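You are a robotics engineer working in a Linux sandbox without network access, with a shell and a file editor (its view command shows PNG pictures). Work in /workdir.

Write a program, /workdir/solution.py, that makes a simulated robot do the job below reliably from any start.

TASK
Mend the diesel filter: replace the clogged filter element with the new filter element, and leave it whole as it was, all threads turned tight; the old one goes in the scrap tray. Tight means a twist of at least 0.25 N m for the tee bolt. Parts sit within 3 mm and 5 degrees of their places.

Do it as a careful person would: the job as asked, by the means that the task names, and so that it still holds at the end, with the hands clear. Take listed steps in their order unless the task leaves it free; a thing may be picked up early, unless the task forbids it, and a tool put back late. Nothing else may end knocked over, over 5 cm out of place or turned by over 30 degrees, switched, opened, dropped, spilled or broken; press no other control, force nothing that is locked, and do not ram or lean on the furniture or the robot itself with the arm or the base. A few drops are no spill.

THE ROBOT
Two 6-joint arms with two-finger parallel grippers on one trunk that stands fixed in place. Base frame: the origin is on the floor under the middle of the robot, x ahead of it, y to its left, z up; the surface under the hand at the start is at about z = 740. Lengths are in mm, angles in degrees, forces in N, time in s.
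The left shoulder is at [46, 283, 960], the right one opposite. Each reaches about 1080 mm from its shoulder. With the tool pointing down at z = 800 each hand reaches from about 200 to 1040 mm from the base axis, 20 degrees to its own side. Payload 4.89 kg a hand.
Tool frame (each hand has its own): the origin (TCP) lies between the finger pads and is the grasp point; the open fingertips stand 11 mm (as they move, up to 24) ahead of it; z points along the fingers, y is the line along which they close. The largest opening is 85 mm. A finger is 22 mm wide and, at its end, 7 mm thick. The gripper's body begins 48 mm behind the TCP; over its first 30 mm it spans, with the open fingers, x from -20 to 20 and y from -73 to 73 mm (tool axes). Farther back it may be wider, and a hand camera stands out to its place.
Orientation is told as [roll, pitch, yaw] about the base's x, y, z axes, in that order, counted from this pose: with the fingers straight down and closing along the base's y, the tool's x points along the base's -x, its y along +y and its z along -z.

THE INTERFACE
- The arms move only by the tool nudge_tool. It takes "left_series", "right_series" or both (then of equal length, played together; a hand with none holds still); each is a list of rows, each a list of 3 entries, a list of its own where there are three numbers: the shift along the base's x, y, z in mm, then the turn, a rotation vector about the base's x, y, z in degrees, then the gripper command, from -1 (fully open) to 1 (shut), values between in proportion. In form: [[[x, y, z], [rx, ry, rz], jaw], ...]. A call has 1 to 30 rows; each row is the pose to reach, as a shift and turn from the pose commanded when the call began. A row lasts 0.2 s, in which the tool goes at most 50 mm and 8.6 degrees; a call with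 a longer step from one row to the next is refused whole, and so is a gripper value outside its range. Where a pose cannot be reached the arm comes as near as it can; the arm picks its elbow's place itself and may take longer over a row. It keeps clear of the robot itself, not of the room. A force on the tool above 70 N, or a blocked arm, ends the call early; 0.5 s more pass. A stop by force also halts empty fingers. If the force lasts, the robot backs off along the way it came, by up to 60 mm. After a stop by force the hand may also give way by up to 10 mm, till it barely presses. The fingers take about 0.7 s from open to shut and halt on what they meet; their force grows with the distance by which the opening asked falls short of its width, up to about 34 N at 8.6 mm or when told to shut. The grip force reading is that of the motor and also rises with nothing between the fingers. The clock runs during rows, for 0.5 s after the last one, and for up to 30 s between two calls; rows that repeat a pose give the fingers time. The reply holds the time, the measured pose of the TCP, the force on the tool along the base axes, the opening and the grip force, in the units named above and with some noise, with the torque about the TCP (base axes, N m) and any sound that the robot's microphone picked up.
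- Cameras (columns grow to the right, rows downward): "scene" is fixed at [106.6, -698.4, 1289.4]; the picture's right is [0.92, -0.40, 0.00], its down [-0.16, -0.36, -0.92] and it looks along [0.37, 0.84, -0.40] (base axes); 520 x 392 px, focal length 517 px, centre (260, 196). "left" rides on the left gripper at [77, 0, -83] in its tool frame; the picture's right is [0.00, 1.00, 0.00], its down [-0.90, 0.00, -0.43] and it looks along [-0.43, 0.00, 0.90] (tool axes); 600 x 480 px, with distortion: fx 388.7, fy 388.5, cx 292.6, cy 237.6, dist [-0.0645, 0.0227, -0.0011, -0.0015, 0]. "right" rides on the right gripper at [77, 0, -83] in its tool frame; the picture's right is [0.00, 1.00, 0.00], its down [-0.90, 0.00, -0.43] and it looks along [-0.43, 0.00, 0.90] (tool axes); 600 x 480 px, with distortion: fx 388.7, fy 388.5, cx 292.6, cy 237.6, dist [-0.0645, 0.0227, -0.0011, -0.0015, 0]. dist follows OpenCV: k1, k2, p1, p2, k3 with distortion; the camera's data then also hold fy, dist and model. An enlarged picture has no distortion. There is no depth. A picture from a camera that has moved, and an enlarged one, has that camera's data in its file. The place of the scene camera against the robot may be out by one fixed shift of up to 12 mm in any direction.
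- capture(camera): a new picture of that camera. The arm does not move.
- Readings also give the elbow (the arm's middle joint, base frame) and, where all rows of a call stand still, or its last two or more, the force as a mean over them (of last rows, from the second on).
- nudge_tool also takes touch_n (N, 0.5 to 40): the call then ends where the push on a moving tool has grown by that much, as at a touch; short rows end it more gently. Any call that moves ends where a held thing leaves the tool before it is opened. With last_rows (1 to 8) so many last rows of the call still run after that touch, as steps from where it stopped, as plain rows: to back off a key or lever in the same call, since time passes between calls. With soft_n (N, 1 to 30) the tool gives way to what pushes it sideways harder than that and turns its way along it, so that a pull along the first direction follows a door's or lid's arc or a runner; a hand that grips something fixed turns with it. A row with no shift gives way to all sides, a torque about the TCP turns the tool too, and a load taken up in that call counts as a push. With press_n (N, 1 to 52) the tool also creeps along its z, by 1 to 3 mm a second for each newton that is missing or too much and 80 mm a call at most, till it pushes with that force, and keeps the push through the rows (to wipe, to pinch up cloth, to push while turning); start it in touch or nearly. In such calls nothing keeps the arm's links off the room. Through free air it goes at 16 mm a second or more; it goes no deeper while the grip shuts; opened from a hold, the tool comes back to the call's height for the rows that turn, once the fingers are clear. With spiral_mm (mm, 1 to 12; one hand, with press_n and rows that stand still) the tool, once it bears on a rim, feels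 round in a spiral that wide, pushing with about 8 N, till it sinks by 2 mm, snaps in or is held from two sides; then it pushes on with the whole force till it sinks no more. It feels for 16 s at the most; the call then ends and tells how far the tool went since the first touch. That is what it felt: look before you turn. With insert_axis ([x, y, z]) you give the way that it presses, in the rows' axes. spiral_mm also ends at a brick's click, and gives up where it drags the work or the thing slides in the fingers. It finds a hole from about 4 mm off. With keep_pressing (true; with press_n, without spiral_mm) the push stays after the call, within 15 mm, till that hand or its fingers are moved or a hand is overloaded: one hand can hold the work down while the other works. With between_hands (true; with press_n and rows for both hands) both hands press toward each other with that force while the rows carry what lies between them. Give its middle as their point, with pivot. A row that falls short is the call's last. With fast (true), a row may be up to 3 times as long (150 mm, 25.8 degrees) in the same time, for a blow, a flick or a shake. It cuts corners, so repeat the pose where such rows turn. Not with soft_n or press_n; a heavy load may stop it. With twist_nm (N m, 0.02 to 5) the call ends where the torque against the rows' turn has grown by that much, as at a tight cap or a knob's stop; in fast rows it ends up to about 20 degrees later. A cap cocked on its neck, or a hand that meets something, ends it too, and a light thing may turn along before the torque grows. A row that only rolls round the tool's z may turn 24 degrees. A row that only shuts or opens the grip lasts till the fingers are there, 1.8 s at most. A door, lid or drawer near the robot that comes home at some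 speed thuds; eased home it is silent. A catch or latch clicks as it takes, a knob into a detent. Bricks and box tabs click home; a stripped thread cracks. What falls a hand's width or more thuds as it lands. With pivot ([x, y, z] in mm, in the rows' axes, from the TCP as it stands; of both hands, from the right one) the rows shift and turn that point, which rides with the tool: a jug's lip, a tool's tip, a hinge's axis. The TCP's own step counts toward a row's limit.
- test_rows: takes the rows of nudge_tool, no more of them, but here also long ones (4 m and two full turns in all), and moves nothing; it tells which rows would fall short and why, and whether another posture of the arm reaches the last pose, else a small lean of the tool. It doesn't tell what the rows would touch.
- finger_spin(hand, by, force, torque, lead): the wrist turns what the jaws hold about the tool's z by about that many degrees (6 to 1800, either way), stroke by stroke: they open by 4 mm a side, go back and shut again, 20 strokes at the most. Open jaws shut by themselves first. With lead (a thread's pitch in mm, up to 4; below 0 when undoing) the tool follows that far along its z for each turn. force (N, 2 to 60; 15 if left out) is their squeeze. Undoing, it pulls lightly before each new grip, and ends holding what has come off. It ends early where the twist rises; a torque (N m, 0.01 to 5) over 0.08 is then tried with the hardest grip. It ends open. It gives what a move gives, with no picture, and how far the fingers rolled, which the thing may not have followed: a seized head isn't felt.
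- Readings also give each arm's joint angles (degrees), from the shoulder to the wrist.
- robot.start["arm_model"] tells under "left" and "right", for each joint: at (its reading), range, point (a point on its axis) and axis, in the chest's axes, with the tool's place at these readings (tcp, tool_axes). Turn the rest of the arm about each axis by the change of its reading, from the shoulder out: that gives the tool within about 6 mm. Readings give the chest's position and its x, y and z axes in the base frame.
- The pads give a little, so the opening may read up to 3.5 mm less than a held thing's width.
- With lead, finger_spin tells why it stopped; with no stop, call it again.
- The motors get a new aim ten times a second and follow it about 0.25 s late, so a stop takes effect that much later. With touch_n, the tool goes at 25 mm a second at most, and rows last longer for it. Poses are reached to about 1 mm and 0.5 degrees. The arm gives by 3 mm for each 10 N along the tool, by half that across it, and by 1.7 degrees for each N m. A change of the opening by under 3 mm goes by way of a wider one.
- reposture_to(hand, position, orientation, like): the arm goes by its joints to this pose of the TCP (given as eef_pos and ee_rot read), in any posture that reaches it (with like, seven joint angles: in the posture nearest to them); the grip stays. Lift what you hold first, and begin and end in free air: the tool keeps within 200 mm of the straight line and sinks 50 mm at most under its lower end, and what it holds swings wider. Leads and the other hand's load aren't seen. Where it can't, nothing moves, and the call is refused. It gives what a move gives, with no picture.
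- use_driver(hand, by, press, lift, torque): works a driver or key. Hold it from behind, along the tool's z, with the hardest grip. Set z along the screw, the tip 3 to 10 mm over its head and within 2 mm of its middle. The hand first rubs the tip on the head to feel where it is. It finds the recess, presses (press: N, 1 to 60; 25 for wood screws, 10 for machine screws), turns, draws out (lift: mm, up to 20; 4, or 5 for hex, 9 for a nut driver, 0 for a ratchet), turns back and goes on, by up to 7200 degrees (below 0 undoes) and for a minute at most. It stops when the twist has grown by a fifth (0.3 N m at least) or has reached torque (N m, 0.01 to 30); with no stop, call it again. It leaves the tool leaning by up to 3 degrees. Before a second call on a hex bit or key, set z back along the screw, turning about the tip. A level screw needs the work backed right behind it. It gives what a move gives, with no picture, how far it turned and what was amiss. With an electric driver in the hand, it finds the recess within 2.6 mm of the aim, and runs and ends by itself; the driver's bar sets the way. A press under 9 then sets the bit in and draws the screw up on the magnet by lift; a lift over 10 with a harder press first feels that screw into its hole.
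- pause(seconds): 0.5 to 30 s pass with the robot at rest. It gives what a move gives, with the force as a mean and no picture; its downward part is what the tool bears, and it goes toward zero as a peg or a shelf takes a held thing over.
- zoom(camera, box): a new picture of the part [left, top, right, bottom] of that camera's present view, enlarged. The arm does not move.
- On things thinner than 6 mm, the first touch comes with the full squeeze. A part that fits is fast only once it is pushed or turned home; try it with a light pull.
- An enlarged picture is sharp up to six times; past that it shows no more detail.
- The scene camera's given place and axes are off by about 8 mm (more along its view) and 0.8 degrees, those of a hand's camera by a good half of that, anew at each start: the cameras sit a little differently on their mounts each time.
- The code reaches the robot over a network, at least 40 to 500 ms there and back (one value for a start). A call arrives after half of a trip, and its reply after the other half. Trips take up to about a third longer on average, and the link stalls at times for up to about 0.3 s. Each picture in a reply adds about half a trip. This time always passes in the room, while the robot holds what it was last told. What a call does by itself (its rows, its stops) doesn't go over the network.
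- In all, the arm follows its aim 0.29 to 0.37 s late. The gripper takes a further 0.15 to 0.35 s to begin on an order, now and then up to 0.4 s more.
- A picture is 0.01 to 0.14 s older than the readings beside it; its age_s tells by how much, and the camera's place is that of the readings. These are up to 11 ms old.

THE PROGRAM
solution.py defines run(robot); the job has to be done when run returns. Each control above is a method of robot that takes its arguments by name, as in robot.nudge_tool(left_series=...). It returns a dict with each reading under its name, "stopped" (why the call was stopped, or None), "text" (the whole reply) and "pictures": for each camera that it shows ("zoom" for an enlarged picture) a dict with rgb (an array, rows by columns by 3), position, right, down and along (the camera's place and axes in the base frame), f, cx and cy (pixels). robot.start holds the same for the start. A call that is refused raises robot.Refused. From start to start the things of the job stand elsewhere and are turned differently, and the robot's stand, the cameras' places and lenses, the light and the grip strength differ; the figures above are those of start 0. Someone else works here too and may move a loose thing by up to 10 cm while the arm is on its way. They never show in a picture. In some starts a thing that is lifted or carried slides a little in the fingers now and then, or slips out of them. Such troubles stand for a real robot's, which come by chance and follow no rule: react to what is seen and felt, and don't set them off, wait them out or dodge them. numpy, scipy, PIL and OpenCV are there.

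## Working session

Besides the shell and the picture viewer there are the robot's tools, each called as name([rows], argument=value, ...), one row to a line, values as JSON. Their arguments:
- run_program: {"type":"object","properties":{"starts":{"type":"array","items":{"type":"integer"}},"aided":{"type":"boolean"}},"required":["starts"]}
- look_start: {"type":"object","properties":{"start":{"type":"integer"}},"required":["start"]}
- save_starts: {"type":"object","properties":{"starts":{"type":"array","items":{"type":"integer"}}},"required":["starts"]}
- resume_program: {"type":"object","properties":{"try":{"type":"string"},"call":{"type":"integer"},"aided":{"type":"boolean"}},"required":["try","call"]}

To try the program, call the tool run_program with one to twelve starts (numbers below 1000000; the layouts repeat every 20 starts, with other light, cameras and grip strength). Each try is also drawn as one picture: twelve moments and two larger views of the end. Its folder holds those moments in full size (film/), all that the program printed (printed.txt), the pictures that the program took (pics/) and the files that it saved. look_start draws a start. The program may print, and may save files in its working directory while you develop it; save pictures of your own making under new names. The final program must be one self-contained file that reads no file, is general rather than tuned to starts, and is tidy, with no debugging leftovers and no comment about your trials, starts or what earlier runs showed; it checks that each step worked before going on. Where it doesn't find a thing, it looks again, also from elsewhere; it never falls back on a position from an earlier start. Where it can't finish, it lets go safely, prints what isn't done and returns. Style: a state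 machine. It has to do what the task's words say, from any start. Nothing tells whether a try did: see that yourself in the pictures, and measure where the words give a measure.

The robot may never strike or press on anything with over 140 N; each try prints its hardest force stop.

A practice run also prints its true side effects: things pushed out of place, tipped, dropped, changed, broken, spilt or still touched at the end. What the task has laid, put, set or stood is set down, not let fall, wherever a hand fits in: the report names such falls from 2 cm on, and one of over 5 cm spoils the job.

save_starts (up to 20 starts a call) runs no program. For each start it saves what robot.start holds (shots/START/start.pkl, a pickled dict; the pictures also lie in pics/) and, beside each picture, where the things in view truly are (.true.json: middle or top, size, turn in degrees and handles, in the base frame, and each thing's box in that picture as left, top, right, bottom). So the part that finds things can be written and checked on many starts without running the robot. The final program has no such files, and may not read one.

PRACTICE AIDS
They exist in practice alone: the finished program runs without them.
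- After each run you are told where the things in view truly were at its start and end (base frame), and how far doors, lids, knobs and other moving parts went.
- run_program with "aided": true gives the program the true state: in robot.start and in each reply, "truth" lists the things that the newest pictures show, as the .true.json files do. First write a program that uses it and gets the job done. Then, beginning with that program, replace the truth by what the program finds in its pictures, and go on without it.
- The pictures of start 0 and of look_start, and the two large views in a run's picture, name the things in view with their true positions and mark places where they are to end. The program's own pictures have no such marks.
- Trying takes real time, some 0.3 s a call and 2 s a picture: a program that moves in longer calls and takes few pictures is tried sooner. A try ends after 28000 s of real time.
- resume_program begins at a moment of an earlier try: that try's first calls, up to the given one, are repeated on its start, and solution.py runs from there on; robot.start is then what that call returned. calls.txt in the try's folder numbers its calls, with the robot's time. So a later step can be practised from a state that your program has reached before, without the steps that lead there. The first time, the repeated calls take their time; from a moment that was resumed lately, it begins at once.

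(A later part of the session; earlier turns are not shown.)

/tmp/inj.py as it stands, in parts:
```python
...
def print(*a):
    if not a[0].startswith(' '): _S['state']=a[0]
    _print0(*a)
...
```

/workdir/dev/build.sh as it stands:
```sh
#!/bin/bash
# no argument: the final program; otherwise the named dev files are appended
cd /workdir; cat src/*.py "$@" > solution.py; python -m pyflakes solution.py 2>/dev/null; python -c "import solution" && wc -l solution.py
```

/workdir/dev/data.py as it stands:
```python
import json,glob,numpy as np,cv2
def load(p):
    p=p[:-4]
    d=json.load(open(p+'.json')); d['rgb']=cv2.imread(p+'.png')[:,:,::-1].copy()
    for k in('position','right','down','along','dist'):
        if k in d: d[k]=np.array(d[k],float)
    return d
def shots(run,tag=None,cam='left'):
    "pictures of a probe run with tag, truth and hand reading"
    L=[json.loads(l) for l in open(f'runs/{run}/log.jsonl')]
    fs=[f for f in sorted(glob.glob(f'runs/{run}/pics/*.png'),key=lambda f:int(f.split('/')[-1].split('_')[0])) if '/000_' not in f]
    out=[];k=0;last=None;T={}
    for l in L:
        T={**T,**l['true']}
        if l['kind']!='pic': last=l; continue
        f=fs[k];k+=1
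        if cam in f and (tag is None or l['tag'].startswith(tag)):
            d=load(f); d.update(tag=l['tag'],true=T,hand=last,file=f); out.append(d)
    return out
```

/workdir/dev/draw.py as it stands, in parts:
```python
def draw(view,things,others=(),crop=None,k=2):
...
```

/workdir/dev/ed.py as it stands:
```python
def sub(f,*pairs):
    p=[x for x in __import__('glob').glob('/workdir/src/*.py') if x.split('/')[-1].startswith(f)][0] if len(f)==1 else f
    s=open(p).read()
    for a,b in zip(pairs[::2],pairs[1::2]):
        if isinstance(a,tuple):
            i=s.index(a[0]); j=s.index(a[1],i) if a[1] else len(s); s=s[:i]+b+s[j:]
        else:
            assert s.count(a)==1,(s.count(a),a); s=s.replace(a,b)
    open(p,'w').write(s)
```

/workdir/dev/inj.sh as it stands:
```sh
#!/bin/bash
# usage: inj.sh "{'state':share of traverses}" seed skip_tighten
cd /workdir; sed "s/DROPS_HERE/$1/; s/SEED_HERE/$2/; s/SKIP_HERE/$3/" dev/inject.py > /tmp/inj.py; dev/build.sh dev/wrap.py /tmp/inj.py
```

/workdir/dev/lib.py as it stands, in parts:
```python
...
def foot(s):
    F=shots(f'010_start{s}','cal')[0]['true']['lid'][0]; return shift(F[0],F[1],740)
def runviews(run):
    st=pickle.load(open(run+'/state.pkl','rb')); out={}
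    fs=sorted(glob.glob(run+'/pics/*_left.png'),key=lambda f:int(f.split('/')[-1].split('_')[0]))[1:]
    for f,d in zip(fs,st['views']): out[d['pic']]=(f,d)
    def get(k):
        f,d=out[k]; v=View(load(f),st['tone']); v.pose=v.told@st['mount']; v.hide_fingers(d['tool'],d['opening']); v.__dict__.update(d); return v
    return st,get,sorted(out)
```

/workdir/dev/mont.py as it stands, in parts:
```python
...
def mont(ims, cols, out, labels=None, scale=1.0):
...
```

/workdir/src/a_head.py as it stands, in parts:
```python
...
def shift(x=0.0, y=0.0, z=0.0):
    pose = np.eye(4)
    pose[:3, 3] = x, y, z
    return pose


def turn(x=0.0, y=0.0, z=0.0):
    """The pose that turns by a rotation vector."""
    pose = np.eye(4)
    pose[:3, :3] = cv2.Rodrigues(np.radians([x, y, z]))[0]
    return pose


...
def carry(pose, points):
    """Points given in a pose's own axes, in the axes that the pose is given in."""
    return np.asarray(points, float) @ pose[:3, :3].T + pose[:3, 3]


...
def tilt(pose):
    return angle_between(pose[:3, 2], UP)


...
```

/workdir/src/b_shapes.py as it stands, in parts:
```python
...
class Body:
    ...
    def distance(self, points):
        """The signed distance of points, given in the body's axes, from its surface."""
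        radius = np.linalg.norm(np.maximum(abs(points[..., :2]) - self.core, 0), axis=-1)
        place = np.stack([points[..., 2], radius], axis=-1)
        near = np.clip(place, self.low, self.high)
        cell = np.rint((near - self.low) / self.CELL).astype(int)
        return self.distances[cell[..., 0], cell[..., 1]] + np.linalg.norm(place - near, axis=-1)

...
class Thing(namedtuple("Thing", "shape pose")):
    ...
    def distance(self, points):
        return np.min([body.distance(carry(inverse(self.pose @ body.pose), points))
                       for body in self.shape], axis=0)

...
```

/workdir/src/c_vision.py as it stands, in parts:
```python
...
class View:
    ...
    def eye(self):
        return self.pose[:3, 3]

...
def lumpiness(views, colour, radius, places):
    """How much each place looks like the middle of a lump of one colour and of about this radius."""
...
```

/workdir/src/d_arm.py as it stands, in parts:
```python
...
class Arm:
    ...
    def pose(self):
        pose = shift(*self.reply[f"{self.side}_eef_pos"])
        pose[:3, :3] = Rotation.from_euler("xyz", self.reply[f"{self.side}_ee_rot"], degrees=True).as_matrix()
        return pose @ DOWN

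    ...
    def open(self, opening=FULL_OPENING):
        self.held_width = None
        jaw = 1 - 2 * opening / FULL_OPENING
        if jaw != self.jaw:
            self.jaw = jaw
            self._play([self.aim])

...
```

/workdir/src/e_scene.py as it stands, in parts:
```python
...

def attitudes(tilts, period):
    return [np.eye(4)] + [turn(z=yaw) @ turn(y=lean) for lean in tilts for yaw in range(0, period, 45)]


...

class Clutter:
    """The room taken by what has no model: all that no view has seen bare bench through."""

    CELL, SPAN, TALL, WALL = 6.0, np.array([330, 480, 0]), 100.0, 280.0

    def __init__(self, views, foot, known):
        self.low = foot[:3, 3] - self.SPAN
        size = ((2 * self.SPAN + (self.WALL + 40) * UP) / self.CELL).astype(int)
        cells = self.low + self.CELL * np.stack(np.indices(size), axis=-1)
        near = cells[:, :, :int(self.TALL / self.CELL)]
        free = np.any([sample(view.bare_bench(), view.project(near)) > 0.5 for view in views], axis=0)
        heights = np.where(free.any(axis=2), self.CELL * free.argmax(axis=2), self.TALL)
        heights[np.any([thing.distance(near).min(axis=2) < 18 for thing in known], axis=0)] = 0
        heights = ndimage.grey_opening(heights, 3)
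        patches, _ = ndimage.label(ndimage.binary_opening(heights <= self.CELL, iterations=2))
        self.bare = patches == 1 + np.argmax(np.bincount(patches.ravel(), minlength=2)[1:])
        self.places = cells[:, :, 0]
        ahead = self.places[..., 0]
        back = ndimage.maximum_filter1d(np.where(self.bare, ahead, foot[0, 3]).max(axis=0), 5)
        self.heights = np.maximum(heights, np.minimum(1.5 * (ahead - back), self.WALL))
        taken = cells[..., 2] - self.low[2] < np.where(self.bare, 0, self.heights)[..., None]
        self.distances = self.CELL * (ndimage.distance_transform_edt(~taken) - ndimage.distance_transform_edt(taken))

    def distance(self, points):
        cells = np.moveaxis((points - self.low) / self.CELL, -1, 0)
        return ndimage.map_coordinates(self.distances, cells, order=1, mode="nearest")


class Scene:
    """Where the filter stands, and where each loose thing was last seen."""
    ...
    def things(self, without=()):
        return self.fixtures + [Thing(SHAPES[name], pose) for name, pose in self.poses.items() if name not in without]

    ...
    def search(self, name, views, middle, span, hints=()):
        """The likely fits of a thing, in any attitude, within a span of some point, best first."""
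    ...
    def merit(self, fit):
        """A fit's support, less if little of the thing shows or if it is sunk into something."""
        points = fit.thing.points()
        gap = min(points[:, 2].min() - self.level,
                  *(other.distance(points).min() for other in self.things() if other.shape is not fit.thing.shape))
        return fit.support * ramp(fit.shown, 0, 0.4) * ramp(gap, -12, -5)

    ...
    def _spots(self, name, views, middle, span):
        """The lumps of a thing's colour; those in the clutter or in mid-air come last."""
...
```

```bash
cd /workdir && sed -n '/## tighten bolt/,$p' runs/024_start100/log.txt | cut -c1-200 | sed -n '1,12p;50,100p'
```

```text
## tighten bolt
206 418.3 1  [468.9, 89.8, 1004.7] [0.0, 0.2, 74.9] F [0.46, -0.33, -0.25] T 0.01 o 70.5   
207 420.1 5  [469.1, 89.9, 985.9] [0.1, 0.2, 88.2] F [-1.2, -0.7, 0.7] T 0.02 o 70.5   
208 423.8 15 {'touch_n': 4.0} [470.3, 89.8, 950.5] [0.1, 0.2, 88.1] F [-0.3, 0.0, -1.6] T 0.06 o 70.5   
209 425.8 2  [470.0, 89.8, 950.5] [0.1, 0.2, 88.1] F [-0.81, -0.18, 0.06] T -0.02 o 21.9   bolt[470, 90, 894]y-93t0
210 429.9 17 {'twist_nm': 0.2} [469.9, 90.1, 950.0] [0.0, 0.3, -90.2] F [-2.98, 4.83, 2.85] T 0.02 o 21.9   bolt[470, 90, 894]y89t0
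211 432.1 1  [469.9, 90.1, 950.0] [0.0, 0.2, -90.4] F [-0.22, 0.07, 0.09] T -0.03 o 70.7   
212 435.0 11  [469.8, 89.6, 950.3] [0.3, 0.0, 90.1] F [0.21, 0.07, 0.02] T 0.03 o 70.7   
213 436.9 2  [470.0, 89.6, 950.3] [0.3, 0.0, 90.1] F [0.41, 0.03, 0.14] T 0.01 o 21.8   
214 441.3 18 {'twist_nm': 0.2} [469.8, 90.1, 949.7] [0.2, 0.2, -90.2] F [-2.38, 4.36, 2.92] T 0.02 o 21.8   bolt[470, 90, 893]y-91t0
215 443.4 1  [469.8, 90.1, 949.7] [0.3, 0.2, -90.4] F [-0.09, 0.01, 0.1] T 0.0 o 70.6   
216 446.4 11  [470.7, 89.1, 949.2] [0.3, -0.2, 90.2] F [-0.24, -0.34, -0.45] T 0.04 o 70.6   
254 551.6 18 {'twist_nm': 0.2} [469.9, 90.2, 942.8] [0.0, 0.1, -90.1] F [-0.19, 2.89, 0.23] T 0.08 o 22.0   bolt[470, 90, 887]y-93t0
255 553.4 1  [469.8, 89.1, 943.1] [0.0, 0.2, -90.1] F [0.05, 0.87, -0.18] T 0.0 o 70.9   bolt[470, 90, 887]y-94t0
256 556.3 11  [470.7, 89.6, 943.7] [0.1, -0.1, 90.2] F [-0.07, 0.2, -0.06] T 0.01 o 70.9   
257 558.2 2  [470.2, 89.5, 944.0] [0.2, -0.1, 90.1] F [-1.33, 0.06, 0.25] T 0.01 o 21.9   
258 559.4 18 {'twist_nm': 0.2} [470.1, 90.1, 943.6] [0.3, -0.1, 78.6] F [-0.3, 2.6, 0.4] T -0.08 o 21.9 : the torque grew by the amount   bolt[470, 90, 887]y-97t0
259 564.8 29 {'twist_nm': 0.75} [469.9, 89.6, 943.6] [0.3, 0.0, 32.6] F [0.3, 0.4, 0.3] T 0.09 o 21.9 ): the torque grew by the amount  bolt[470, 90, 887]y-120t0
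260 566.3 1  [469.9, 89.6, 943.6] [0.3, 0.0, 32.7] F [0.04, -0.03, 0.05] T 0.02 o 70.2   
261 568.4 7  [469.4, 89.2, 1008.6] [0.2, 0.0, 32.7] F [0.1, -0.1, -0.5] T 0.02 o 70.2   
262 picture 39 
    see_bolt_in_lid bolt [470.4, 90.1, 886.3] tilt 0.0 yaw 60 err [0.4, 0.1, -0.7] true tilt 0 0.96 (0.4s)
## inspect
263 test_rows every row is in reach 
264 571.9 10  [410.6, 89.9, 995.6] [0.0, -20.1, 0.0] F [0.7, -0.2, -0.3] T 0.01 o 70.2   
265 picture 40 
266 test_rows every row is in reach 
267 576.5 17  [469.7, 89.5, 1004.1] [-0.2, -0.2, -89.7] F [0.0, 0.3, 0.6] T 0.02 o 70.2   
268 picture 41 
269 test_rows every row is in reach 
270 580.2 13  [470.9, 90.2, 1040.6] [0.0, -0.1, -165.1] F [-0.2, 0.2, -0.2] T 0.01 o 70.2   
271 picture 42 
    see_bolt_in_lid bolt [470.6, 90.0, 886.9] tilt 0.7 yaw 60 err [0.6, 0.0, -0.1] true tilt 0 0.94 (1.1s)
    inspect lid [470.8, 90.0, 879.2] tilt 0.7 yaw -0 err [0.8, 0.0, -0.8] true tilt 0 (1.4s)
## survey
272 test_rows every row is in reach 
273 587.3 24  [360.2, 309.9, 1130.1] [-0.2, 0.3, -0.2] F [-0.3, 0.9, -0.1] T 0.02 o 70.2   
274 picture 43 
275 test_rows every row is in reach 
276 590.2 9  [328.8, 89.0, 1129.1] [0.0, -0.2, 0.3] F [0.3, 0.1, -0.2] T -0.01 o 70.2   
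277 picture 44 
278 test_rows every row is in reach 
279 593.1 9  [350.4, -130.2, 1130.1] [0.0, 0.0, -0.2] F [-0.5, 0.2, 0.8] T -0.01 o 70.2   
280 picture 45 
    confirm lid [470.7, 89.9, 879.2] tilt 0.7 yaw -0 err [0.7, -0.1, -0.8] true tilt 0 0.80/0.84 0.81/0.84 (0.3s)
    see_bolt_in_lid bolt [470.4, 89.9, 888.5] tilt 0.7 yaw 60 err [0.4, -0.1, 1.5] true tilt 0 0.90 (1.0s)
    confirm tray [320.3, -65.6, 752.0] tilt 0.0 yaw -0 err [0.3, -0.6, -0.0] true tilt 0 0.84/0.75 0.84/0.75 (0.2s)
    confirm clogged element [319.7, -66.7, 780.0] tilt 0.0 yaw -0 err [-0.3, -0.7, -0.0] true tilt 0 0.95/0.63 0.95/0.63 (0.2s)
## withdraw
281 596.4 1  [350.4, -130.1, 1130.1] [0.0, 0.0, -0.2] F [0.07, -0.13, -0.04] T 0.01 o 85.2   
282 597.9 4  [350.4, -130.1, 1140.4] [0.0, 0.0, -0.2] F [0.0, -0.4, 0.0] T 0.02 o 85.2   
## Done: the filter is mended.
```

```bash
cd /workdir && for r in runs/01[6-9]_* runs/02[0-4]_*; do [ -f $r/log.txt ] || continue; python - $r <<'E'
import sys,re
L=open(sys.argv[1]+'/log.txt').read().split('\n')
for i,l in enumerate(L):
    if l.startswith('## set lid aside'):
        prev=[x for x in L[:i] if x.startswith('## ')][-1]
        if 'unscrew' not in prev: continue
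        b=[re.search(r'bolt\[.*?, (\d+)\]y(-?\d+)',x) for x in L[i-12:i]]
        b=[(m[1],m[2]) for m in b if m]
        nxt=[x for x in L[i+1:] if x.startswith('## ')][0]
        print(sys.argv[1][5:],b,nxt[:45])
E
done
```

```text
017_start11 [('895', '-87'), ('894', '-87'), ('898', '93'), ('895', '93'), ('894', '93')] ## scrap clogged element
017_start14 [('895', '-88'), ('894', '-88'), ('898', '92'), ('895', '93'), ('894', '93')] ## scrap clogged element
017_start15 [('895', '-88'), ('894', '-88'), ('898', '92'), ('895', '92'), ('894', '92')] ## scrap clogged element
017_start16 [('894', '-87'), ('898', '93'), ('895', '94'), ('894', '94')] ## scrap clogged element
017_start17 [('894', '-90'), ('898', '85'), ('895', '85'), ('894', '85')] ## scrap clogged element
017_start18 [('894', '-88'), ('898', '92'), ('896', '92'), ('894', '92')] ## scrap clogged element
018_start0 [('895', '-87'), ('894', '-87'), ('899', '93'), ('896', '92'), ('894', '93')] ## scrap clogged element
018_start12 [('894', '-90'), ('898', '90'), ('896', '90'), ('894', '90')] ## scrap clogged element
018_start19 [('895', '-87'), ('894', '-87'), ('898', '92'), ('895', '92'), ('894', '93')] ## scrap clogged element
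018_start2 [('895', '-87'), ('894', '-87'), ('898', '93'), ('895', '94'), ('894', '94')] ## scrap clogged element
018_start21 [('894', '-90'), ('899', '90'), ('895', '90'), ('894', '90')] ## scrap clogged element
018_start23 [('894', '-89'), ('898', '91'), ('895', '91'), ('894', '91')] ## scrap clogged element
018_start25 [('894', '-90'), ('897', '90'), ('895', '90'), ('894', '90')] ## scrap clogged element
018_start4 [('895', '-86'), ('894', '-86'), ('899', '94'), ('896', '95'), ('894', '95')] ## scrap clogged element
018_start6 [('895', '-88'), ('894', '-88'), ('899', '91'), ('896', '90'), ('894', '90')] ## scrap clogged element
018_start9 [('894', '-91'), ('898', '90'), ('895', '89'), ('894', '89')] ## scrap clogged element
019_start0 [('894', '-91'), ('898', '89'), ('895', '89'), ('894', '89')] ## scrap clogged element
019_start2 [('895', '-86'), ('894', '-86'), ('898', '94'), ('895', '103'), ('894', '102')] ## scrap clogged element
019_start3 [('895', '-86'), ('894', '-86'), ('898', '94'), ('895', '94'), ('894', '94')] ## scrap clogged element
019_start4 [('894', '-89'), ('898', '91'), ('895', '91'), ('894', '91')] ## scrap clogged element
019_start5 [('895', '-88'), ('894', '-88'), ('898', '92'), ('896', '92'), ('894', '92')] ## scrap clogged element
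019_start6 [('895', '-89'), ('894', '-89'), ('899', '91'), ('895', '88'), ('894', '88')] ## scrap clogged element
020_start1 [('894', '-89'), ('898', '91'), ('896', '95'), ('894', '95')] ##   setback: the part slipped out of the fin
020_start10 [('895', '-88'), ('894', '-88'), ('898', '92'), ('895', '92'), ('894', '92')] ##   setback: the part slipped out of the fin
020_start13 [('894', '-89'), ('898', '91'), ('896', '91'), ('894', '91')] ##   setback: the part slipped out of the fin
020_start3 [('895', '-87'), ('894', '-86'), ('897', '94'), ('895', '94'), ('894', '94')] ##   setback: the part slipped out of the fin
020_start7 [('895', '-85'), ('894', '-85'), ('899', '96'), ('895', '95'), ('894', '96')] ##   setback: the part slipped out of the fin
020_start8 [('894', '-89'), ('899', '91'), ('896', '91'), ('894', '91')] ##   setback: the part slipped out of the fin
021_start10 [('895', '-87'), ('894', '-87'), ('898', '94'), ('895', '94'), ('894', '94')] ##   setback: the part slipped out of the fin
021_start10 [('897', '-115'), ('895', '-116'), ('894', '-115')] ## scrap clogged element
021_start14 [('894', '-90'), ('898', '90'), ('895', '89'), ('894', '89')] ##   setback: the part slipped out of the fin
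021_start3 [('895', '-87'), ('894', '-87'), ('898', '92'), ('895', '92'), ('894', '93')] ##   setback: the part slipped out of the fin
021_start5 [('894', '-89'), ('898', '92'), ('895', '89'), ('894', '89')] ##   setback: the part slipped out of the fin
021_start5 [('898', '-114'), ('895', '-114'), ('894', '-114')] ## scrap clogged element
022_start10 [('894', '-89'), ('899', '91'), ('895', '91'), ('894', '91')] ##   setback: the part slipped out of the fin
022_start10 [('898', '-83'), ('895', '-83'), ('895', '-82')] ## scrap clogged element
022_start14 [('894', '-90'), ('899', '90'), ('895', '84'), ('894', '84')] ##   setback: the part slipped out of the fin
022_start14 [('898', '-90'), ('895', '-90'), ('894', '-90')] ## scrap clogged element
022_start3 [('894', '-90'), ('898', '90'), ('895', '91'), ('894', '91')] ##   setback: the part slipped out of the fin
022_start3 [('898', '-88'), ('895', '-88'), ('894', '-88')] ## scrap clogged element
024_start100 [('895', '-86'), ('894', '-85'), ('899', '95'), ('896', '97'), ('894', '98')] ##   setback: something holds the lid back
024_start100 [('898', '-93'), ('895', '-93'), ('894', '-93')] ## scrap clogged element
```

```bash
cd /workdir && cat dev/draw.py && cat > /tmp/t2.py <<'E'
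exec(open('dev/lib.py').read())
def scene_at(run,k):
    st,get,keys=runviews(run); sc=Scene(st['foot']); sc.poses=dict(get(15).poses)
    sc.clutter=[Clutter([get(i) for i in range(2,11)],sc.foot,sc.things())]; sc.poses=dict(get(k).poses); return sc,get
sc,get=scene_at('runs/022_start3',40)
vs=[get(k) for k in (38,39,40)]
ims=[v.rgb.astype(np.uint8) for v in vs]+[np.dstack([v.colours['gold']*255]*3).astype(np.uint8) for v in vs]
mont(ims,3,'view/bolt_lying.png')
print(vs[-1].true)
sp=sc._spots('bolt',vs,sc.foot[:3,3],450)
print(len(sp)); 
for p in sp[:40]: print(p, lumpiness(vs,'gold',13,p[None]), sc.clutter[0].distance(p[None]), min(t.distance(p[None])[0] for t in sc.things(['bolt'])))
E
python /tmp/t2.py
```

```text
def draw(view,things,others=(),crop=None,k=2):
    im=cv2.resize(np.clip(view.rgb,0,255).astype(np.uint8)[:,:,::-1],None,fx=k,fy=k,interpolation=cv2.INTER_CUBIC).copy()
    cs,_=cv2.findContours(cv2.resize(view.clear,None,fx=k,fy=k).astype(np.uint8),cv2.RETR_LIST,cv2.CHAIN_APPROX_NONE); cv2.drawContours(im,cs,-1,(255,0,255),1)
    for i,t in enumerate(things):
        e=Edges(view,t,[*things[:i],*things[i+1:],*others],2.5)
        for p,o,off,m in zip(view.project(carry(t.pose,e.points)),e.outer,e.off,e.merit):
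            good=abs(off)<1+0.7*e.scale and m>0.3
            cv2.circle(im,tuple(np.rint((p+.5)*k-.5).astype(int).tolist()),1 if k>1 else 1,((0,255,0) if o else (255,255,0)) if good else (0,0,255),-1)
    if crop:
        c=(view.project(things[0].pose[:3,3])*k).astype(int); im=cv2.getRectSubPix(im,(crop,crop),(int(c[0]),int(c[1])))
    return im
{'new element': ([570.0, 90.0, 856.0], -158.0, 0), 'lid': ([571.0, -91.0, 776.0], -91.0, 0), 'bolt': ([374.0, 137.0, 751.0], -174.0, 90), 'tray': ([420.0, -65.0, 752.0], -90.0, 0), 'clogged element': ([420.0, -65.0, 780.0], -94.0, 0)}
45
[370.45 179.89 753.01] [0.95] [34.] 130.57803402056533
[580.45  89.89 893.01] [0.76] [156.76] 1.0
[555.45  89.89 843.01] [0.67] [171.16] -5.5
[520.45 154.89 783.01] [0.66] [184.] 5.25
[600.45  69.89 773.01] [0.54] [126.] 10.735455276791944
[605.45 109.89 773.01] [0.5] [121.] 9.043858449758432
[690.45  89.89 753.01] [0.49] [36.] 50.3812398742358
[525.45  99.89 753.01] [0.45] [189.] 1.0
[520.45  44.89 923.01] [0.41] [203.55] 51.65868757628923
[525.45 139.89 923.01] [0.34] [208.08] 51.04203450133952
[ 495.45 -185.11  753.01] [0.24] [45.] 65.77854600478865
[ 375.45 -210.11  753.01] [0.32] [39.] 85.5275529272884
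[ 405.45 -185.11  753.01] [0.34] [69.] 60.45722689415827
[ 400.45 -275.11  753.01] [0.32] [64.] 150.46871159846486
[ 380.45 -265.11  753.01] [0.32] [44.] 140.51566903452138
[ 475.45 -280.11  753.01] [0.2] [65.51] 155.52527876423216
[995.45 344.89 753.01] [0.26] [21.] 388.2428386386808
[600.45 149.89 763.01] [0.24] [126.] 11.0
[615.45 159.89 813.01] [0.22] [111.] 30.119038375745447
[ 550.45 -185.11  753.01] [1.03] [-10.17] 60.11208858661777
[ 550.45 -280.11  753.01] [0.94] [-8.22] 154.05699590753926
[550.45 539.89 933.01] [0.83] [97.] 395.6005719888877
[550.45 539.89 873.01] [0.74] [37.] 372.5164557830923
[ 495.45 -170.11  883.01] [0.63] [133.29] 117.49199604751712
[635.45 539.89 773.01] [0.53] [-15.66] 354.76244328592855
[490.45 539.89 903.01] [0.52] [74.3] 383.1254161261178
[ 510.45 -130.11  843.01] [0.49] [103.11] 62.718090544443086
[485.45  94.89 863.01] [0.46] [151.46] 45.68107705620644
[820.45 324.89 883.01] [0.41] [42.62] 262.4353969515011
[750.45 319.89 933.01] [0.43] [92.13] 250.12771614936463
[375.45 204.89 843.01] [0.41] [39.69] 153.45167025320322
[365.45 159.89 853.01] [0.42] [33.7] 158.41292348885494
[500.45 184.89 863.01] [0.36] [166.23] 76.0096466340033
[370.45  84.89 893.01] [0.34] [66.43] 152.96849953741827
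[ 335.45 -115.11  863.01] [0.34] [27.] 86.89595959772504
[485.45   9.89 873.01] [0.33] [153.54] 78.7188562562102
[335.45 -90.11 913.01] [0.31] [77.] 116.04678577316109
[970.45 389.89 773.01] [0.31] [-6.] 391.11520565308507
[ 920.45 -185.11  813.01] [0.3] [7.] 338.23244057924643
[ 830.45 -140.11  843.01] [0.28] [27.02] 247.30565735039596
```

View /workdir/view/bolt_lying.png

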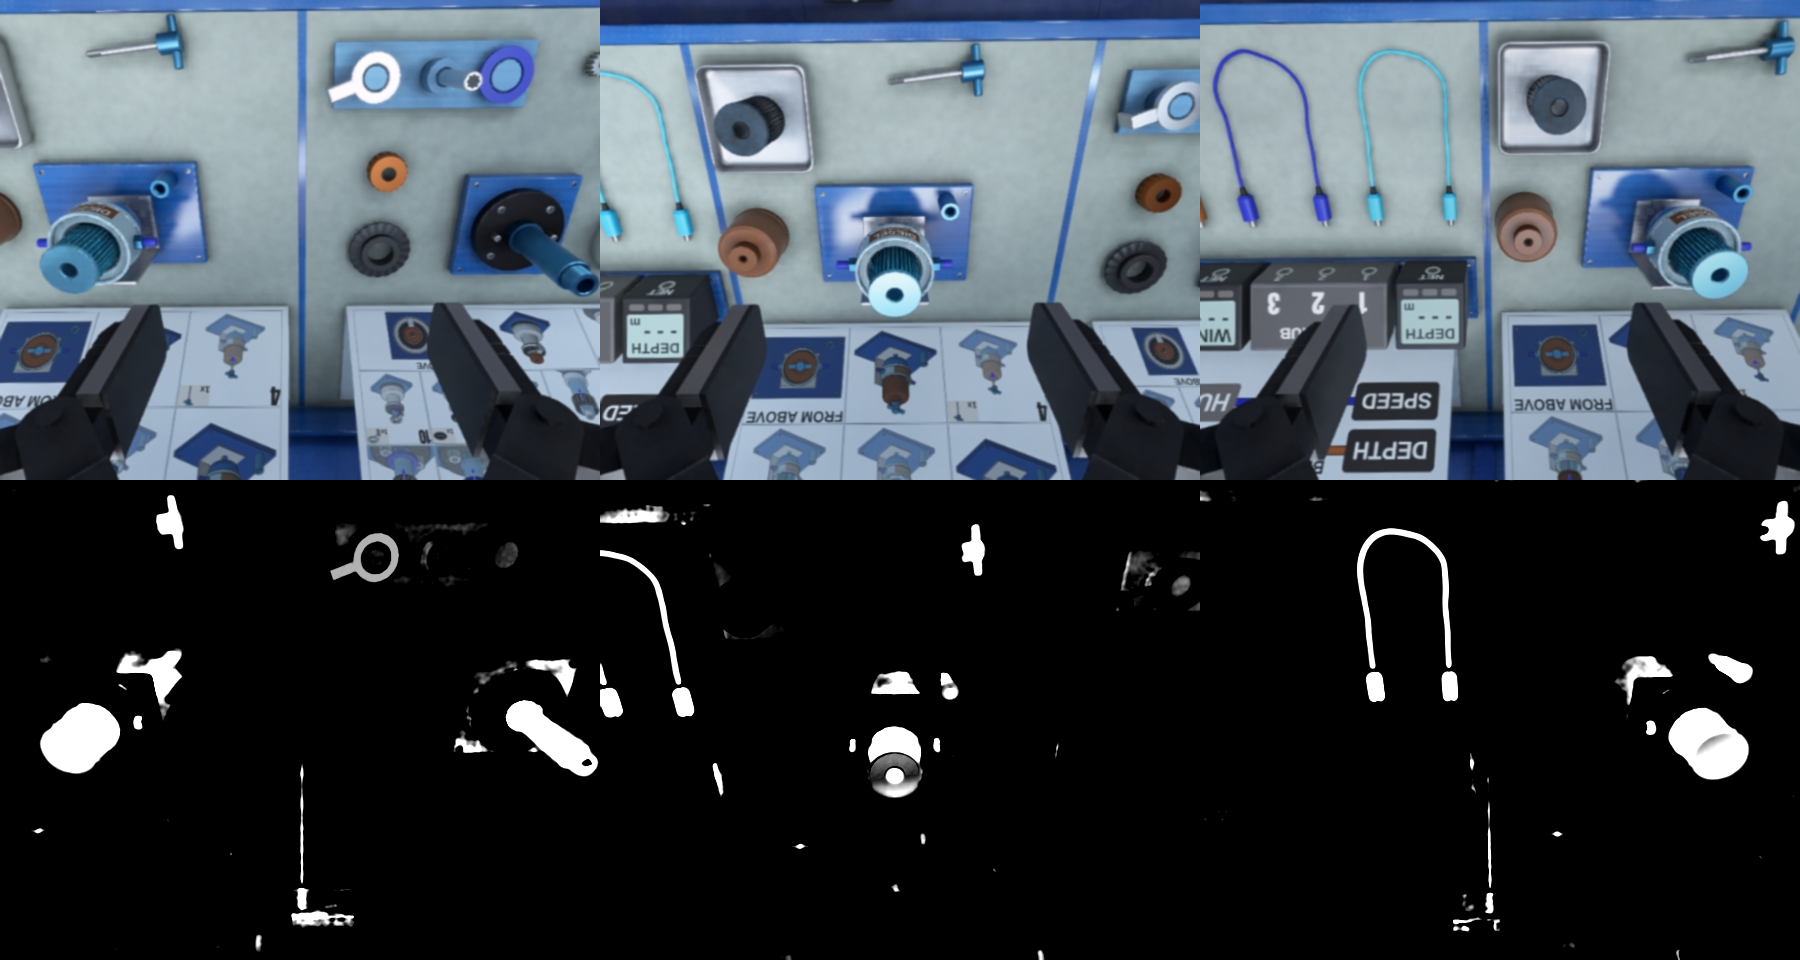

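```bash
cd /workdir && python - <<'E'
exec(open('dev/ed.py').read())
sub('e',('def attitudes','class Clutter'),'''def attitudes(tilts, yaws):
    return [np.eye(4)] + [turn(z=yaw) @ turn(y=lean) for lean, yaw in product(tilts, yaws)]


# The ways in which each thing may stand or lie, counted from the middle of its coloured lump.
ATTITUDES = {"lid": attitudes((90, 130), range(0, 360, 45)),
             "bolt": [a @ turn(z=90) @ shift(z=-14) for a in attitudes((90,), range(0, 360, 24))],
             "tray": attitudes((0,), (-30, 30)),
             "clogged element": attitudes((90,), range(0, 180, 45)),
             "new element": attitudes((90,), range(0, 180, 45))}


''')
E
cat > /tmp/t2.py <<'E'
exec(open('dev/lib.py').read())
def scene_at(run,k):
    st,get,keys=runviews(run); sc=Scene(st['foot']); sc.poses=dict(get(15).poses)
    sc.clutter=[Clutter([get(i) for i in range(2,11)],sc.foot,sc.things())]; sc.poses=dict(get(k).poses); return sc,get
sc,get=scene_at('runs/022_start3',40)
vs=[get(k) for k in (38,39,40)]
t=time.process_time()
r=sc.search('bolt',vs,sc.foot[:3,3],450)
print([(carry(f.thing.pose,(0,0,-29)).round(),round(tilt(f.thing.pose)),f.thing.pose[:3,0],round(f.support,2),round(sc.merit(f),2)) for f in r],round(time.process_time()-t))
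mont([draw(v,[r[0].thing],crop=400,k=3) for v in vs],3,'view/bolt_lying2.png')
E
python /tmp/t2.py
```

```text
[(array([374., 138., 750.]), 87, array([-0.95, -0.07, -0.29]), np.float64(0.73), np.float64(0.73)), (array([535., 116., 783.]), 83, array([-0.99, -0.07,  0.16]), np.float64(0.34), np.float64(0.34))] 14
```

```bash
cd /workdir && dev/inj.sh "{'put lid on':-2}" 1 True
```

```text
1444 solution.py
```

run_program(starts=[3,5,8,12], aided=true)

```text
start 3: the program ran to its end; ended at 502 s after 240 calls; force stops 0; side effects: none; picture: runs/025_start3/film.png
truly, at the start (base frame, mm): new filter element middle [668.0, 41.0, 776.0], turned -158.0 degrees; filter lid middle [570.0, 90.0, 880.0], turned -90.0 degrees; tee bolt middle [570.0, 90.0, 887.0], turned -90.0 degrees; scrap tray top [420.0, -65.0, 744.0], turned -90.0 degrees; feeder arm middle [409.0, 383.0, 773.0], turned -70.0 degrees; yellow plug middle [548.0, -187.0, 748.0], turned -90.0 degrees; drive shaft middle [405.0, 468.0, 802.0], turned -90.0 degrees; yellow plug middle [548.0, -283.0, 748.0], turned -90.0 degrees; yellow lead middle [435.0, -235.0, 743.0]; red plug middle [548.0, -352.0, 748.0], turned -90.0 degrees; top nut middle [515.0, 425.0, 750.0], turned -90.0 degrees
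truly, at the end (base frame, mm): filter lid middle [571.0, 90.0, 880.0], turned -90.0 degrees; tee bolt middle [467.0, 101.0, 751.0], turned 20.0 degrees; clogged filter element middle [419.0, -66.0, 780.0], turned -89.0 degrees; scrap tray top [418.0, -66.0, 744.0], turned -89.0 degrees; scrap tray middle [418.0, -66.0, 752.0], turned -89.0 degrees; yellow plug middle [548.0, -187.0, 748.0], turned -90.0 degrees; yellow lead middle [435.0, -235.0, 743.0]; red plug middle [548.0, -448.0, 748.0], turned -90.0 degrees; yellow plug middle [548.0, -283.0, 748.0], turned -90.0 degrees; red lead middle [435.0, -400.0, 743.0]
  setback: the part slipped out of the fingers
  setback: the part slipped out of the fingers
  setback: no safe grasp of the bolt was found
  setback: no safe grasp of the bolt was found
  setback: no safe grasp of the bolt was found
  setback: no safe grasp of the bolt was found
Not done: the tee bolt has not been tightened

start 5: the program ran to its end; ended at 434 s after 205 calls; force stops 0; side effects: none; picture: runs/025_start5/film.png
truly, at the start (base frame, mm): new filter element middle [559.0, -10.0, 776.0], turned -33.0 degrees; filter lid middle [570.0, 190.0, 880.0], turned -90.0 degrees; tee bolt middle [570.0, 190.0, 887.0], turned -90.0 degrees; scrap tray top [420.0, 35.0, 744.0], turned -90.0 degrees; feeder arm middle [409.0, 483.0, 773.0], turned -70.0 degrees; yellow plug middle [548.0, -87.0, 748.0], turned -90.0 degrees; scrap tray middle [420.0, 35.0, 752.0], turned -90.0 degrees; drive shaft middle [405.0, 568.0, 802.0], turned -90.0 degrees; yellow lead middle [435.0, -135.0, 743.0]; yellow plug middle [548.0, -183.0, 748.0], turned -90.0 degrees; top nut middle [515.0, 525.0, 750.0], turned -90.0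 degrees; parts block middle [405.0, 565.0, 763.0], turned -90.0 degrees; red plug middle [548.0, -252.0, 748.0], turned -90.0 degrees; jaw crown middle [625.0, 525.0, 750.0], turned -90.0 degrees; thrust washer middle [405.0, 640.0, 764.0], turned -90.0 degrees; red lead middle [435.0, -300.0, 743.0]
truly, at the end (base frame, mm): filter lid middle [571.0, 190.0, 880.0], turned -90.0 degrees; tee bolt middle [570.0, 190.0, 895.0], turned 71.0 degrees; clogged filter element middle [419.0, 35.0, 780.0], turned -90.0 degrees; scrap tray top [420.0, 35.0, 744.0], turned -90.0 degrees; leaflet middle [799.0, 242.0, 873.0], turned -84.0 degrees; scrap tray middle [420.0, 35.0, 752.0], turned -90.0 degrees
  setback: the part slipped out of the fingers
  setback: the part slipped out of the fingers
Done: the filter is mended.

start 8: the program ran to its end; ended at 414 s after 211 calls; force stops 0; side effects: none; picture: runs/025_start8/film.png
truly, at the start (base frame, mm): new filter element middle [512.0, -43.0, 776.0], turned 173.0 degrees; filter lid middle [520.0, 140.0, 880.0], turned -90.0 degrees; tee bolt middle [520.0, 140.0, 887.0], turned -90.0 degrees; scrap tray top [370.0, -15.0, 744.0], turned -90.0 degrees; yellow plug middle [498.0, -137.0, 748.0], turned -90.0 degrees; feeder arm middle [359.0, 433.0, 773.0], turned -70.0 degrees; yellow plug middle [498.0, -233.0, 748.0], turned -90.0 degrees; top nut middle [465.0, 475.0, 750.0], turned -90.0 degrees; drive shaft middle [355.0, 518.0, 802.0], turned -90.0 degrees; jaw crown middle [575.0, 475.0, 750.0], turned -90.0 degrees; red plug middle [498.0, -302.0, 748.0], turned -90.0 degrees; yellow lead middle [385.0, -185.0, 743.0]; parts block middle [355.0, 515.0, 763.0], turned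 -90.0 degrees; wiring chart middle [776.0, -350.0, 873.0], turned -90.0 degrees; scrap tray middle [370.0, -15.0, 752.0], turned -90.0 degrees; thrust washer middle [355.0, 590.0, 764.0], turned -90.0 degrees
truly, at the end (base frame, mm): new filter element middle [512.0, -43.0, 776.0], turned 173.0 degrees; filter lid middle [520.0, 320.0, 776.0], turned -90.0 degrees; tee bolt middle [520.0, 320.0, 793.0], turned 93.0 degrees; clogged filter element middle [610.0, 374.0, 776.0], turned -89.0 degrees; scrap tray top [370.0, -15.0, 744.0], turned -90.0 degrees; jaw crown middle [575.0, 475.0, 750.0], turned -90.0 degrees; leaflet middle [750.0, 121.0, 873.0], turned -90.0 degrees; top nut middle [465.0, 475.0, 750.0], turned -90.0 degrees; red plug middle [498.0, -398.0, 748.0], turned -90.0 degrees; feeder arm middle [359.0, 433.0, 773.0], turned -70.0 degrees; leaflet middle [764.0, 645.0, 873.0], turned -90.0 degrees; drive shaft middle [355.0, 518.0, 802.0], turned -90.0 degrees
  setback: the clogged element does not go down
  setback: the clogged element does not go down
  setback: the clogged element does not go down
  setback: the clogged element does not go down
  setback: the clogged element does not go down
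Not done: the clogged element is not in the scrap tray; the new element is not in the housing; the lid is not back on; the tee bolt has not been tightened

start 12: the program ran to its end; ended at 508 s after 258 calls; force stops 0; side effects: none; picture: runs/025_start12/film.png
truly, at the start (base frame, mm): new filter element middle [551.0, -93.0, 776.0], turned -37.0 degrees; filter lid middle [470.0, 90.0, 880.0], turned -90.0 degrees; tee bolt middle [470.0, 90.0, 887.0], turned -90.0 degrees; scrap tray top [320.0, -65.0, 744.0], turned -90.0 degrees; wiring chart middle [726.0, -400.0, 873.0], turned -90.0 degrees; yellow plug middle [448.0, -283.0, 748.0], turned -90.0 degrees; yellow plug middle [448.0, -187.0, 748.0], turned -90.0 degrees; red plug middle [448.0, -352.0, 748.0], turned -90.0 degrees; leaflet middle [714.0, 90.0, 873.0], turned -90.0 degrees
truly, at the end (base frame, mm): filter lid middle [470.0, 89.0, 880.0], turned -90.0 degrees; tee bolt middle [400.0, 366.0, 751.0], turned -47.0 degrees; clogged filter element middle [320.0, -65.0, 780.0], turned -90.0 degrees; scrap tray middle [320.0, -65.0, 752.0], turned -90.0 degrees; yellow plug middle [448.0, -187.0, 748.0], turned -90.0 degrees; yellow lead middle [335.0, -235.0, 743.0]; red plug middle [448.0, -448.0, 748.0], turned -90.0 degrees; yellow plug middle [448.0, -283.0, 748.0], turned -90.0 degrees; red plug middle [448.0, -352.0, 748.0], turned -90.0 degrees; red lead middle [335.0, -400.0, 743.0]; wiring chart middle [726.0, -400.0, 873.0], turned -90.0 degrees
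  setback: the new element is no longer where it was
  setback: the part slipped out of the fingers
  setback: the part slipped out of the fingers
  setback: no safe grasp of the bolt was found
  setback: no safe grasp of the bolt was found
  setback: no safe grasp of the bolt was found
  setback: no safe grasp of the bolt was found
Not done: the tee bolt has not been tightened
```

```bash
cd /workdir && sed -n '/## scrap/,$p' runs/025_start8/log.txt | cut -c1-230 | head -90
```

```text
## scrap clogged element
162 test_rows every row is in reach 
    plan (21, 0, 54, 85) pick [0.0, 0.0, 0.0] put [0.0, 0.0, 0.0] at [370.4, -14.7, 780.4] (0.8s)
163 332.7 1  [520.4, 319.8, 900.4] [0.0, -0.1, -75.0] F [-0.08, -0.01, -0.06] T 0.01 o 85.1   
164 334.4 4  [520.2, 320.1, 918.7] [0.0, -0.1, -75.0] F [-0.6, -0.2, -0.1] T 0.0 o 85.1   
165 337.8 13  [520.5, 141.6, 940.4] [-0.1, -0.1, 0.0] F [0.8, -0.1, -1.0] T -0.01 o 85.1   
166 picture 35 
    confirm clogged element [520.1, 140.0, 856.4] tilt 0.0 yaw 0 err [0.1, -0.0, 0.4] true tilt 0 0.63/0.45 0.63/0.45 (0.1s)
167 339.9 4  [520.0, 140.6, 932.0] [-0.1, -0.1, 0.0] F [-0.1, -0.2, 0.1] T 0.03 o 85.1   
168 345.1 22 {'touch_n': 4.0} [519.8, 139.7, 877.3] [-0.1, -0.1, 0.0] F [-0.5, 0.3, -0.3] T 0.01 o 85.1   
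169 picture 36 
    confirm clogged element [520.5, 139.7, 856.4] tilt 0.0 yaw 0 err [0.5, -0.3, 0.4] true tilt 0 0.74/0.44 0.74/0.44 (0.1s)
170 347.4 2  [519.8, 139.7, 877.5] [0.0, -0.1, 0.0] F [-0.08, -0.01, 0.33] T 0.01 o 54.2   
171 350.0 9 {'touch_n': 9.0} [520.0, 139.3, 892.7] [0.0, -0.1, 0.0] F [-0.1, -0.5, -0.9] T 0.01 o 54.2   clog[520, 140, 871]y-90t0
172 351.9 5  [520.1, 139.5, 919.9] [0.0, -0.1, 0.0] F [-0.6, -0.4, -0.9] T -0.01 o 54.2   clog[520, 139, 899]y-90t0
173 355.6 14  [369.5, -14.5, 921.0] [-0.1, -0.1, 0.0] F [-0.3, 0.2, -0.1] T 0.0 o 54.7   clog[371, -13, 885]y-89t7
174 358.0 8  [369.9, -15.8, 836.3] [-0.1, -0.1, 0.0] F [-0.2, 0.3, -0.3] T -0.02 o 54.7   clog[371, -14, 800]y-89t7
175 picture 37 clog[371, -15, 800]y-89t7
    _check_load clogged element [370.5, -15.8, 813.3] tilt 0.1 yaw 0 err [-0.5, -0.8, 13.3] true tilt 7 0.35/0.67 0.36/0.64[[0.1, 0.3, 1.9, 0.1, 0.0], [0.8, 0.2, 0.8, -0.6, 0.0]] (0.2s)
176 picture 38 
    confirm tray [370.8, -15.8, 752.4] tilt 0.0 yaw -0 err [0.8, -0.8, 0.4] true tilt 0 0.85/0.57 0.83/0.57 (0.1s)
177 360.4 4  [370.1, -15.2, 838.3] [0.0, -0.1, 0.0] F [0.3, -0.4, -0.5] T -0.03 o 54.7   clog[371, -14, 802]y-89t7
178 363.1 18 {'touch_n': 4.0} [370.1, -15.1, 818.7] [-0.1, -0.1, 0.0] F [0.6, 0.2, 1.4] T -0.01 o 54.7 ): the force on the tool changed  clog[371, -14, 782]y-89t6
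179 picture 39 
    _check_load clogged element [370.7, -15.1, 795.7] tilt 0.1 yaw 0 err [-0.3, -1.1, 13.7] true tilt 6 0.30/0.67 0.36/0.66[[0.1, 0.3, 1.5, 0.0, 0.0], [-1.6, 0.0, 1.2, 4.7, 0.0]] (0.1s)
##   setback: the clogged element does not go down
## recover
180 pause  
181 test_rows every row is in reach 
    plan (21, 0, 54, 85) pick [-0.0, -0.0, -0.0] put [-0.0, -0.0, -0.0] at [610.2, 374.1, 776.4] (0.0s)
182 369.1 9  [371.1, -14.4, 925.2] [0.0, -0.1, 0.0] F [-0.5, 0.2, -0.9] T -0.01 o 54.7   clog[372, -13, 889]y-89t6
183 375.2 26  [609.0, 373.7, 927.0] [0.3, -0.2, 0.0] F [1.1, 0.6, -1.2] T 0.02 o 54.7   clog[610, 375, 891]y-89t6
184 378.0 9  [609.5, 374.2, 825.6] [0.3, -0.2, 0.0] F [-0.1, 1.0, -0.8] T 0.01 o 54.7   clog[610, 376, 789]y-89t6
185 picture 40 
    _check_load clogged element [610.0, 374.3, 805.1] tilt 0.3 yaw 0 err [-0.0, -1.7, 16.1] true tilt 6 0.37/0.58 0.34/0.56[[0.1, 0.3, -2.5, 0.0, 0.0], [0.2, 0.1, -3.2, 2.4, 0.0]] (0.1s)
186 380.0 4  [609.9, 375.1, 821.9] [0.3, -0.2, 0.0] F [-0.6, 0.6, -1.2] T 0.0 o 54.7   clog[611, 377, 786]y-89t6
187 382.0 15 {'touch_n': 4.0} [609.8, 374.5, 814.4] [0.3, -0.2, 0.0] F [-0.5, -0.3, -1.1] T 0.0 o 54.7 : the force on the tool changed   clog[610, 376, 778]y-89t5
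188 picture 41 
    _check_load clogged element [610.2, 374.6, 793.0] tilt 0.3 yaw 0 err [0.2, -1.4, 15.0] true tilt 5 0.35/0.60 0.34/0.64[[0.0, 0.2, 0.8, 0.0, 0.0], [-0.6, -0.0, 1.0, 4.3, 0.0]] (0.1s)
##   setback: the clogged element does not go down
## recover
189 pause  
190 test_rows every row is in reach 
    plan (21, 0, 54, 85) pick [0.0, 0.0, -0.0] put [0.0, 0.0, -0.0] at [610.2, 374.1, 776.4] (0.0s)
191 386.9 4  [610.0, 374.6, 822.5] [-0.3, -0.5, 0.0] F [0.0, 0.7, -0.6] T 0.0 o 54.7   clog[611, 376, 786]y-89t5
192 picture 42 clog[610, 376, 786]y-89t5
    _check_load clogged element [610.6, 374.5, 801.1] tilt 0.4 yaw 0 err [0.6, -1.5, 15.1] true tilt 5 0.30/0.67 0.26/0.64[[0.1, 0.2, 2.0, 0.0, 0.0], [-0.0, -0.1, 0.2, 4.5, 0.0]] (0.2s)
193 389.3 15 {'touch_n': 4.0} [608.9, 373.9, 813.7] [-0.3, -0.5, 0.0] F [0.3, 0.2, -0.2] T -0.04 o 54.3 : the force on the tool changed   clog[609, 375, 777]y-90t3
194 picture 43 clog[609, 375, 778]y-90t3
    _check_load clogged element [609.3, 373.8, 794.0] tilt 0.4 yaw 0 err [0.3, -1.2, 16.0] true tilt 3 0.44/0.55 0.39/0.57[[0.1, 0.3, -1.7, 0.1, 0.0], [-1.5, -0.1, -1.5, 7.1, 0.0]] (0.1s)
##   setback: the clogged element does not go down
## recover
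195 pause  
196 test_rows every row is in reach 
    plan (21, 0, 54, 85) pick [-0.0, -0.0, -0.0] put [-0.0, -0.0, -0.0] at [610.2, 374.1, 776.4] (0.0s)
197 394.2 4  [610.0, 374.8, 821.5] [-0.2, 0.0, 0.0] F [0.1, 0.5, -1.4] T 0.0 o 54.3   clog[610, 376, 785]y-90t3
198 picture 44 
    _check_load clogged element [610.1, 374.7, 801.0] tilt 0.4 yaw 0 err [0.1, -1.3, 16.0] true tilt 3 0.40/0.57 0.37/0.59[[0.1, 0.3, 0.8, 0.1, 0.0], [-0.4, 0.1, 0.9, 4.9, 0.0]] (0.2s)
199 396.2 4  [610.9, 374.4, 822.3] [0.3, -0.2, 0.0] F [0.0, -0.4, -0.1] T 0.0 o 54.3   clog[611, 376, 786]y-90t4
200 398.2 15 {'touch_n': 4.0} [611.0, 373.7, 813.7] [0.3, -0.2, 0.0] F [0.7, 0.5, 0.5] T -0.01 o 54.3 : the force on the tool changed   clog[611, 375, 777]y-90t3
201 picture 45 
    _check_load clogged element [611.2, 373.8, 793.2] tilt 0.3 yaw 0 err [0.2, -1.2, 16.2] true tilt 3 0.31/0.56 0.29/0.54[[0.1, 0.2, -0.6, 0.0, 0.0], [-0.1, -0.2, -1.9, 6.3, 0.0]] (0.1s)
##   setback: the clogged element does not go down
## recover
202 pause  
203 test_rows every row is in reach 
    plan (21, 0, 54, 85) pick [0.0, 0.0, -0.0] put [0.0, 0.0, -0.0] at [610.2, 374.1, 776.4] (0.0s)
204 403.1 4  [609.0, 374.9, 821.2] [-0.2, 0.0, 0.0] F [-0.1, 0.3, -0.4] T -0.02 o 54.3   clog[609, 376, 785]y-90t3
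205 picture 46 
    _check_load clogged element [609.1, 374.8, 798.6] tilt 0.4 yaw 0 err [0.1, -1.2, 13.6] true tilt 3 0.35/0.65 0.33/0.63[[0.0, 0.2, 2.1, 0.1, 0.0], [-0.8, 0.1, 1.2, 3.8, 0.0]] (0.2s)
206 405.2 4  [609.7, 374.9, 823.4] [-0.3, -0.5, 0.0] F [1.0, -0.1, -1.0] T 0.01 o 54.3   clog[610, 375, 787]y-90t3
207 407.2 15 {'touch_n': 4.0} [609.6, 374.8, 813.3] [-0.4, -0.5, 0.0] F [0.1, -0.5, 0.2] T 0.02 o 54.3 : the force on the tool changed   clog[609, 375, 777]y-90t3
208 picture 47 
    _check_load clogged element [609.8, 374.6, 790.9] tilt 0.4 yaw 0 err [0.8, -0.4, 13.9] true tilt 3 0.35/0.65 0.32/0.64[[0.0, 0.2, -0.2, 0.1, 0.0], [-2.3, -0.0, -1.3, 6.2, 0.0]] (0.1s)
##   setback: the clogged element does not go down
## withdraw
209 409.0 28 {'touch_n': 4.0} [610.3, 373.4, 812.9] [-0.3, -0.5, 0.0] F [-0.7, 0.4, -0.4] T -0.01 o 54.3 : the force on the tool changed   clog[610, 374, 777]y-90t2
210 410.5 1  [610.2, 373.4, 812.9] [-0.3, -0.5, 0.0] F [-0.07, 0.2, -0.15] T -0.01 o 85.1   clog[610, 374, 776]y-89t0
211 413.7 12  [609.1, 372.9, 1139.2] [-0.1, -0.4, 0.0] F [0.7, 0.5, -0.2] T -0.03 o 85.1   
## Not done: the clogged element is not in the scrap tray; the new element is not in the housing; the lid is not back on; the tee bolt has not been tightened
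```

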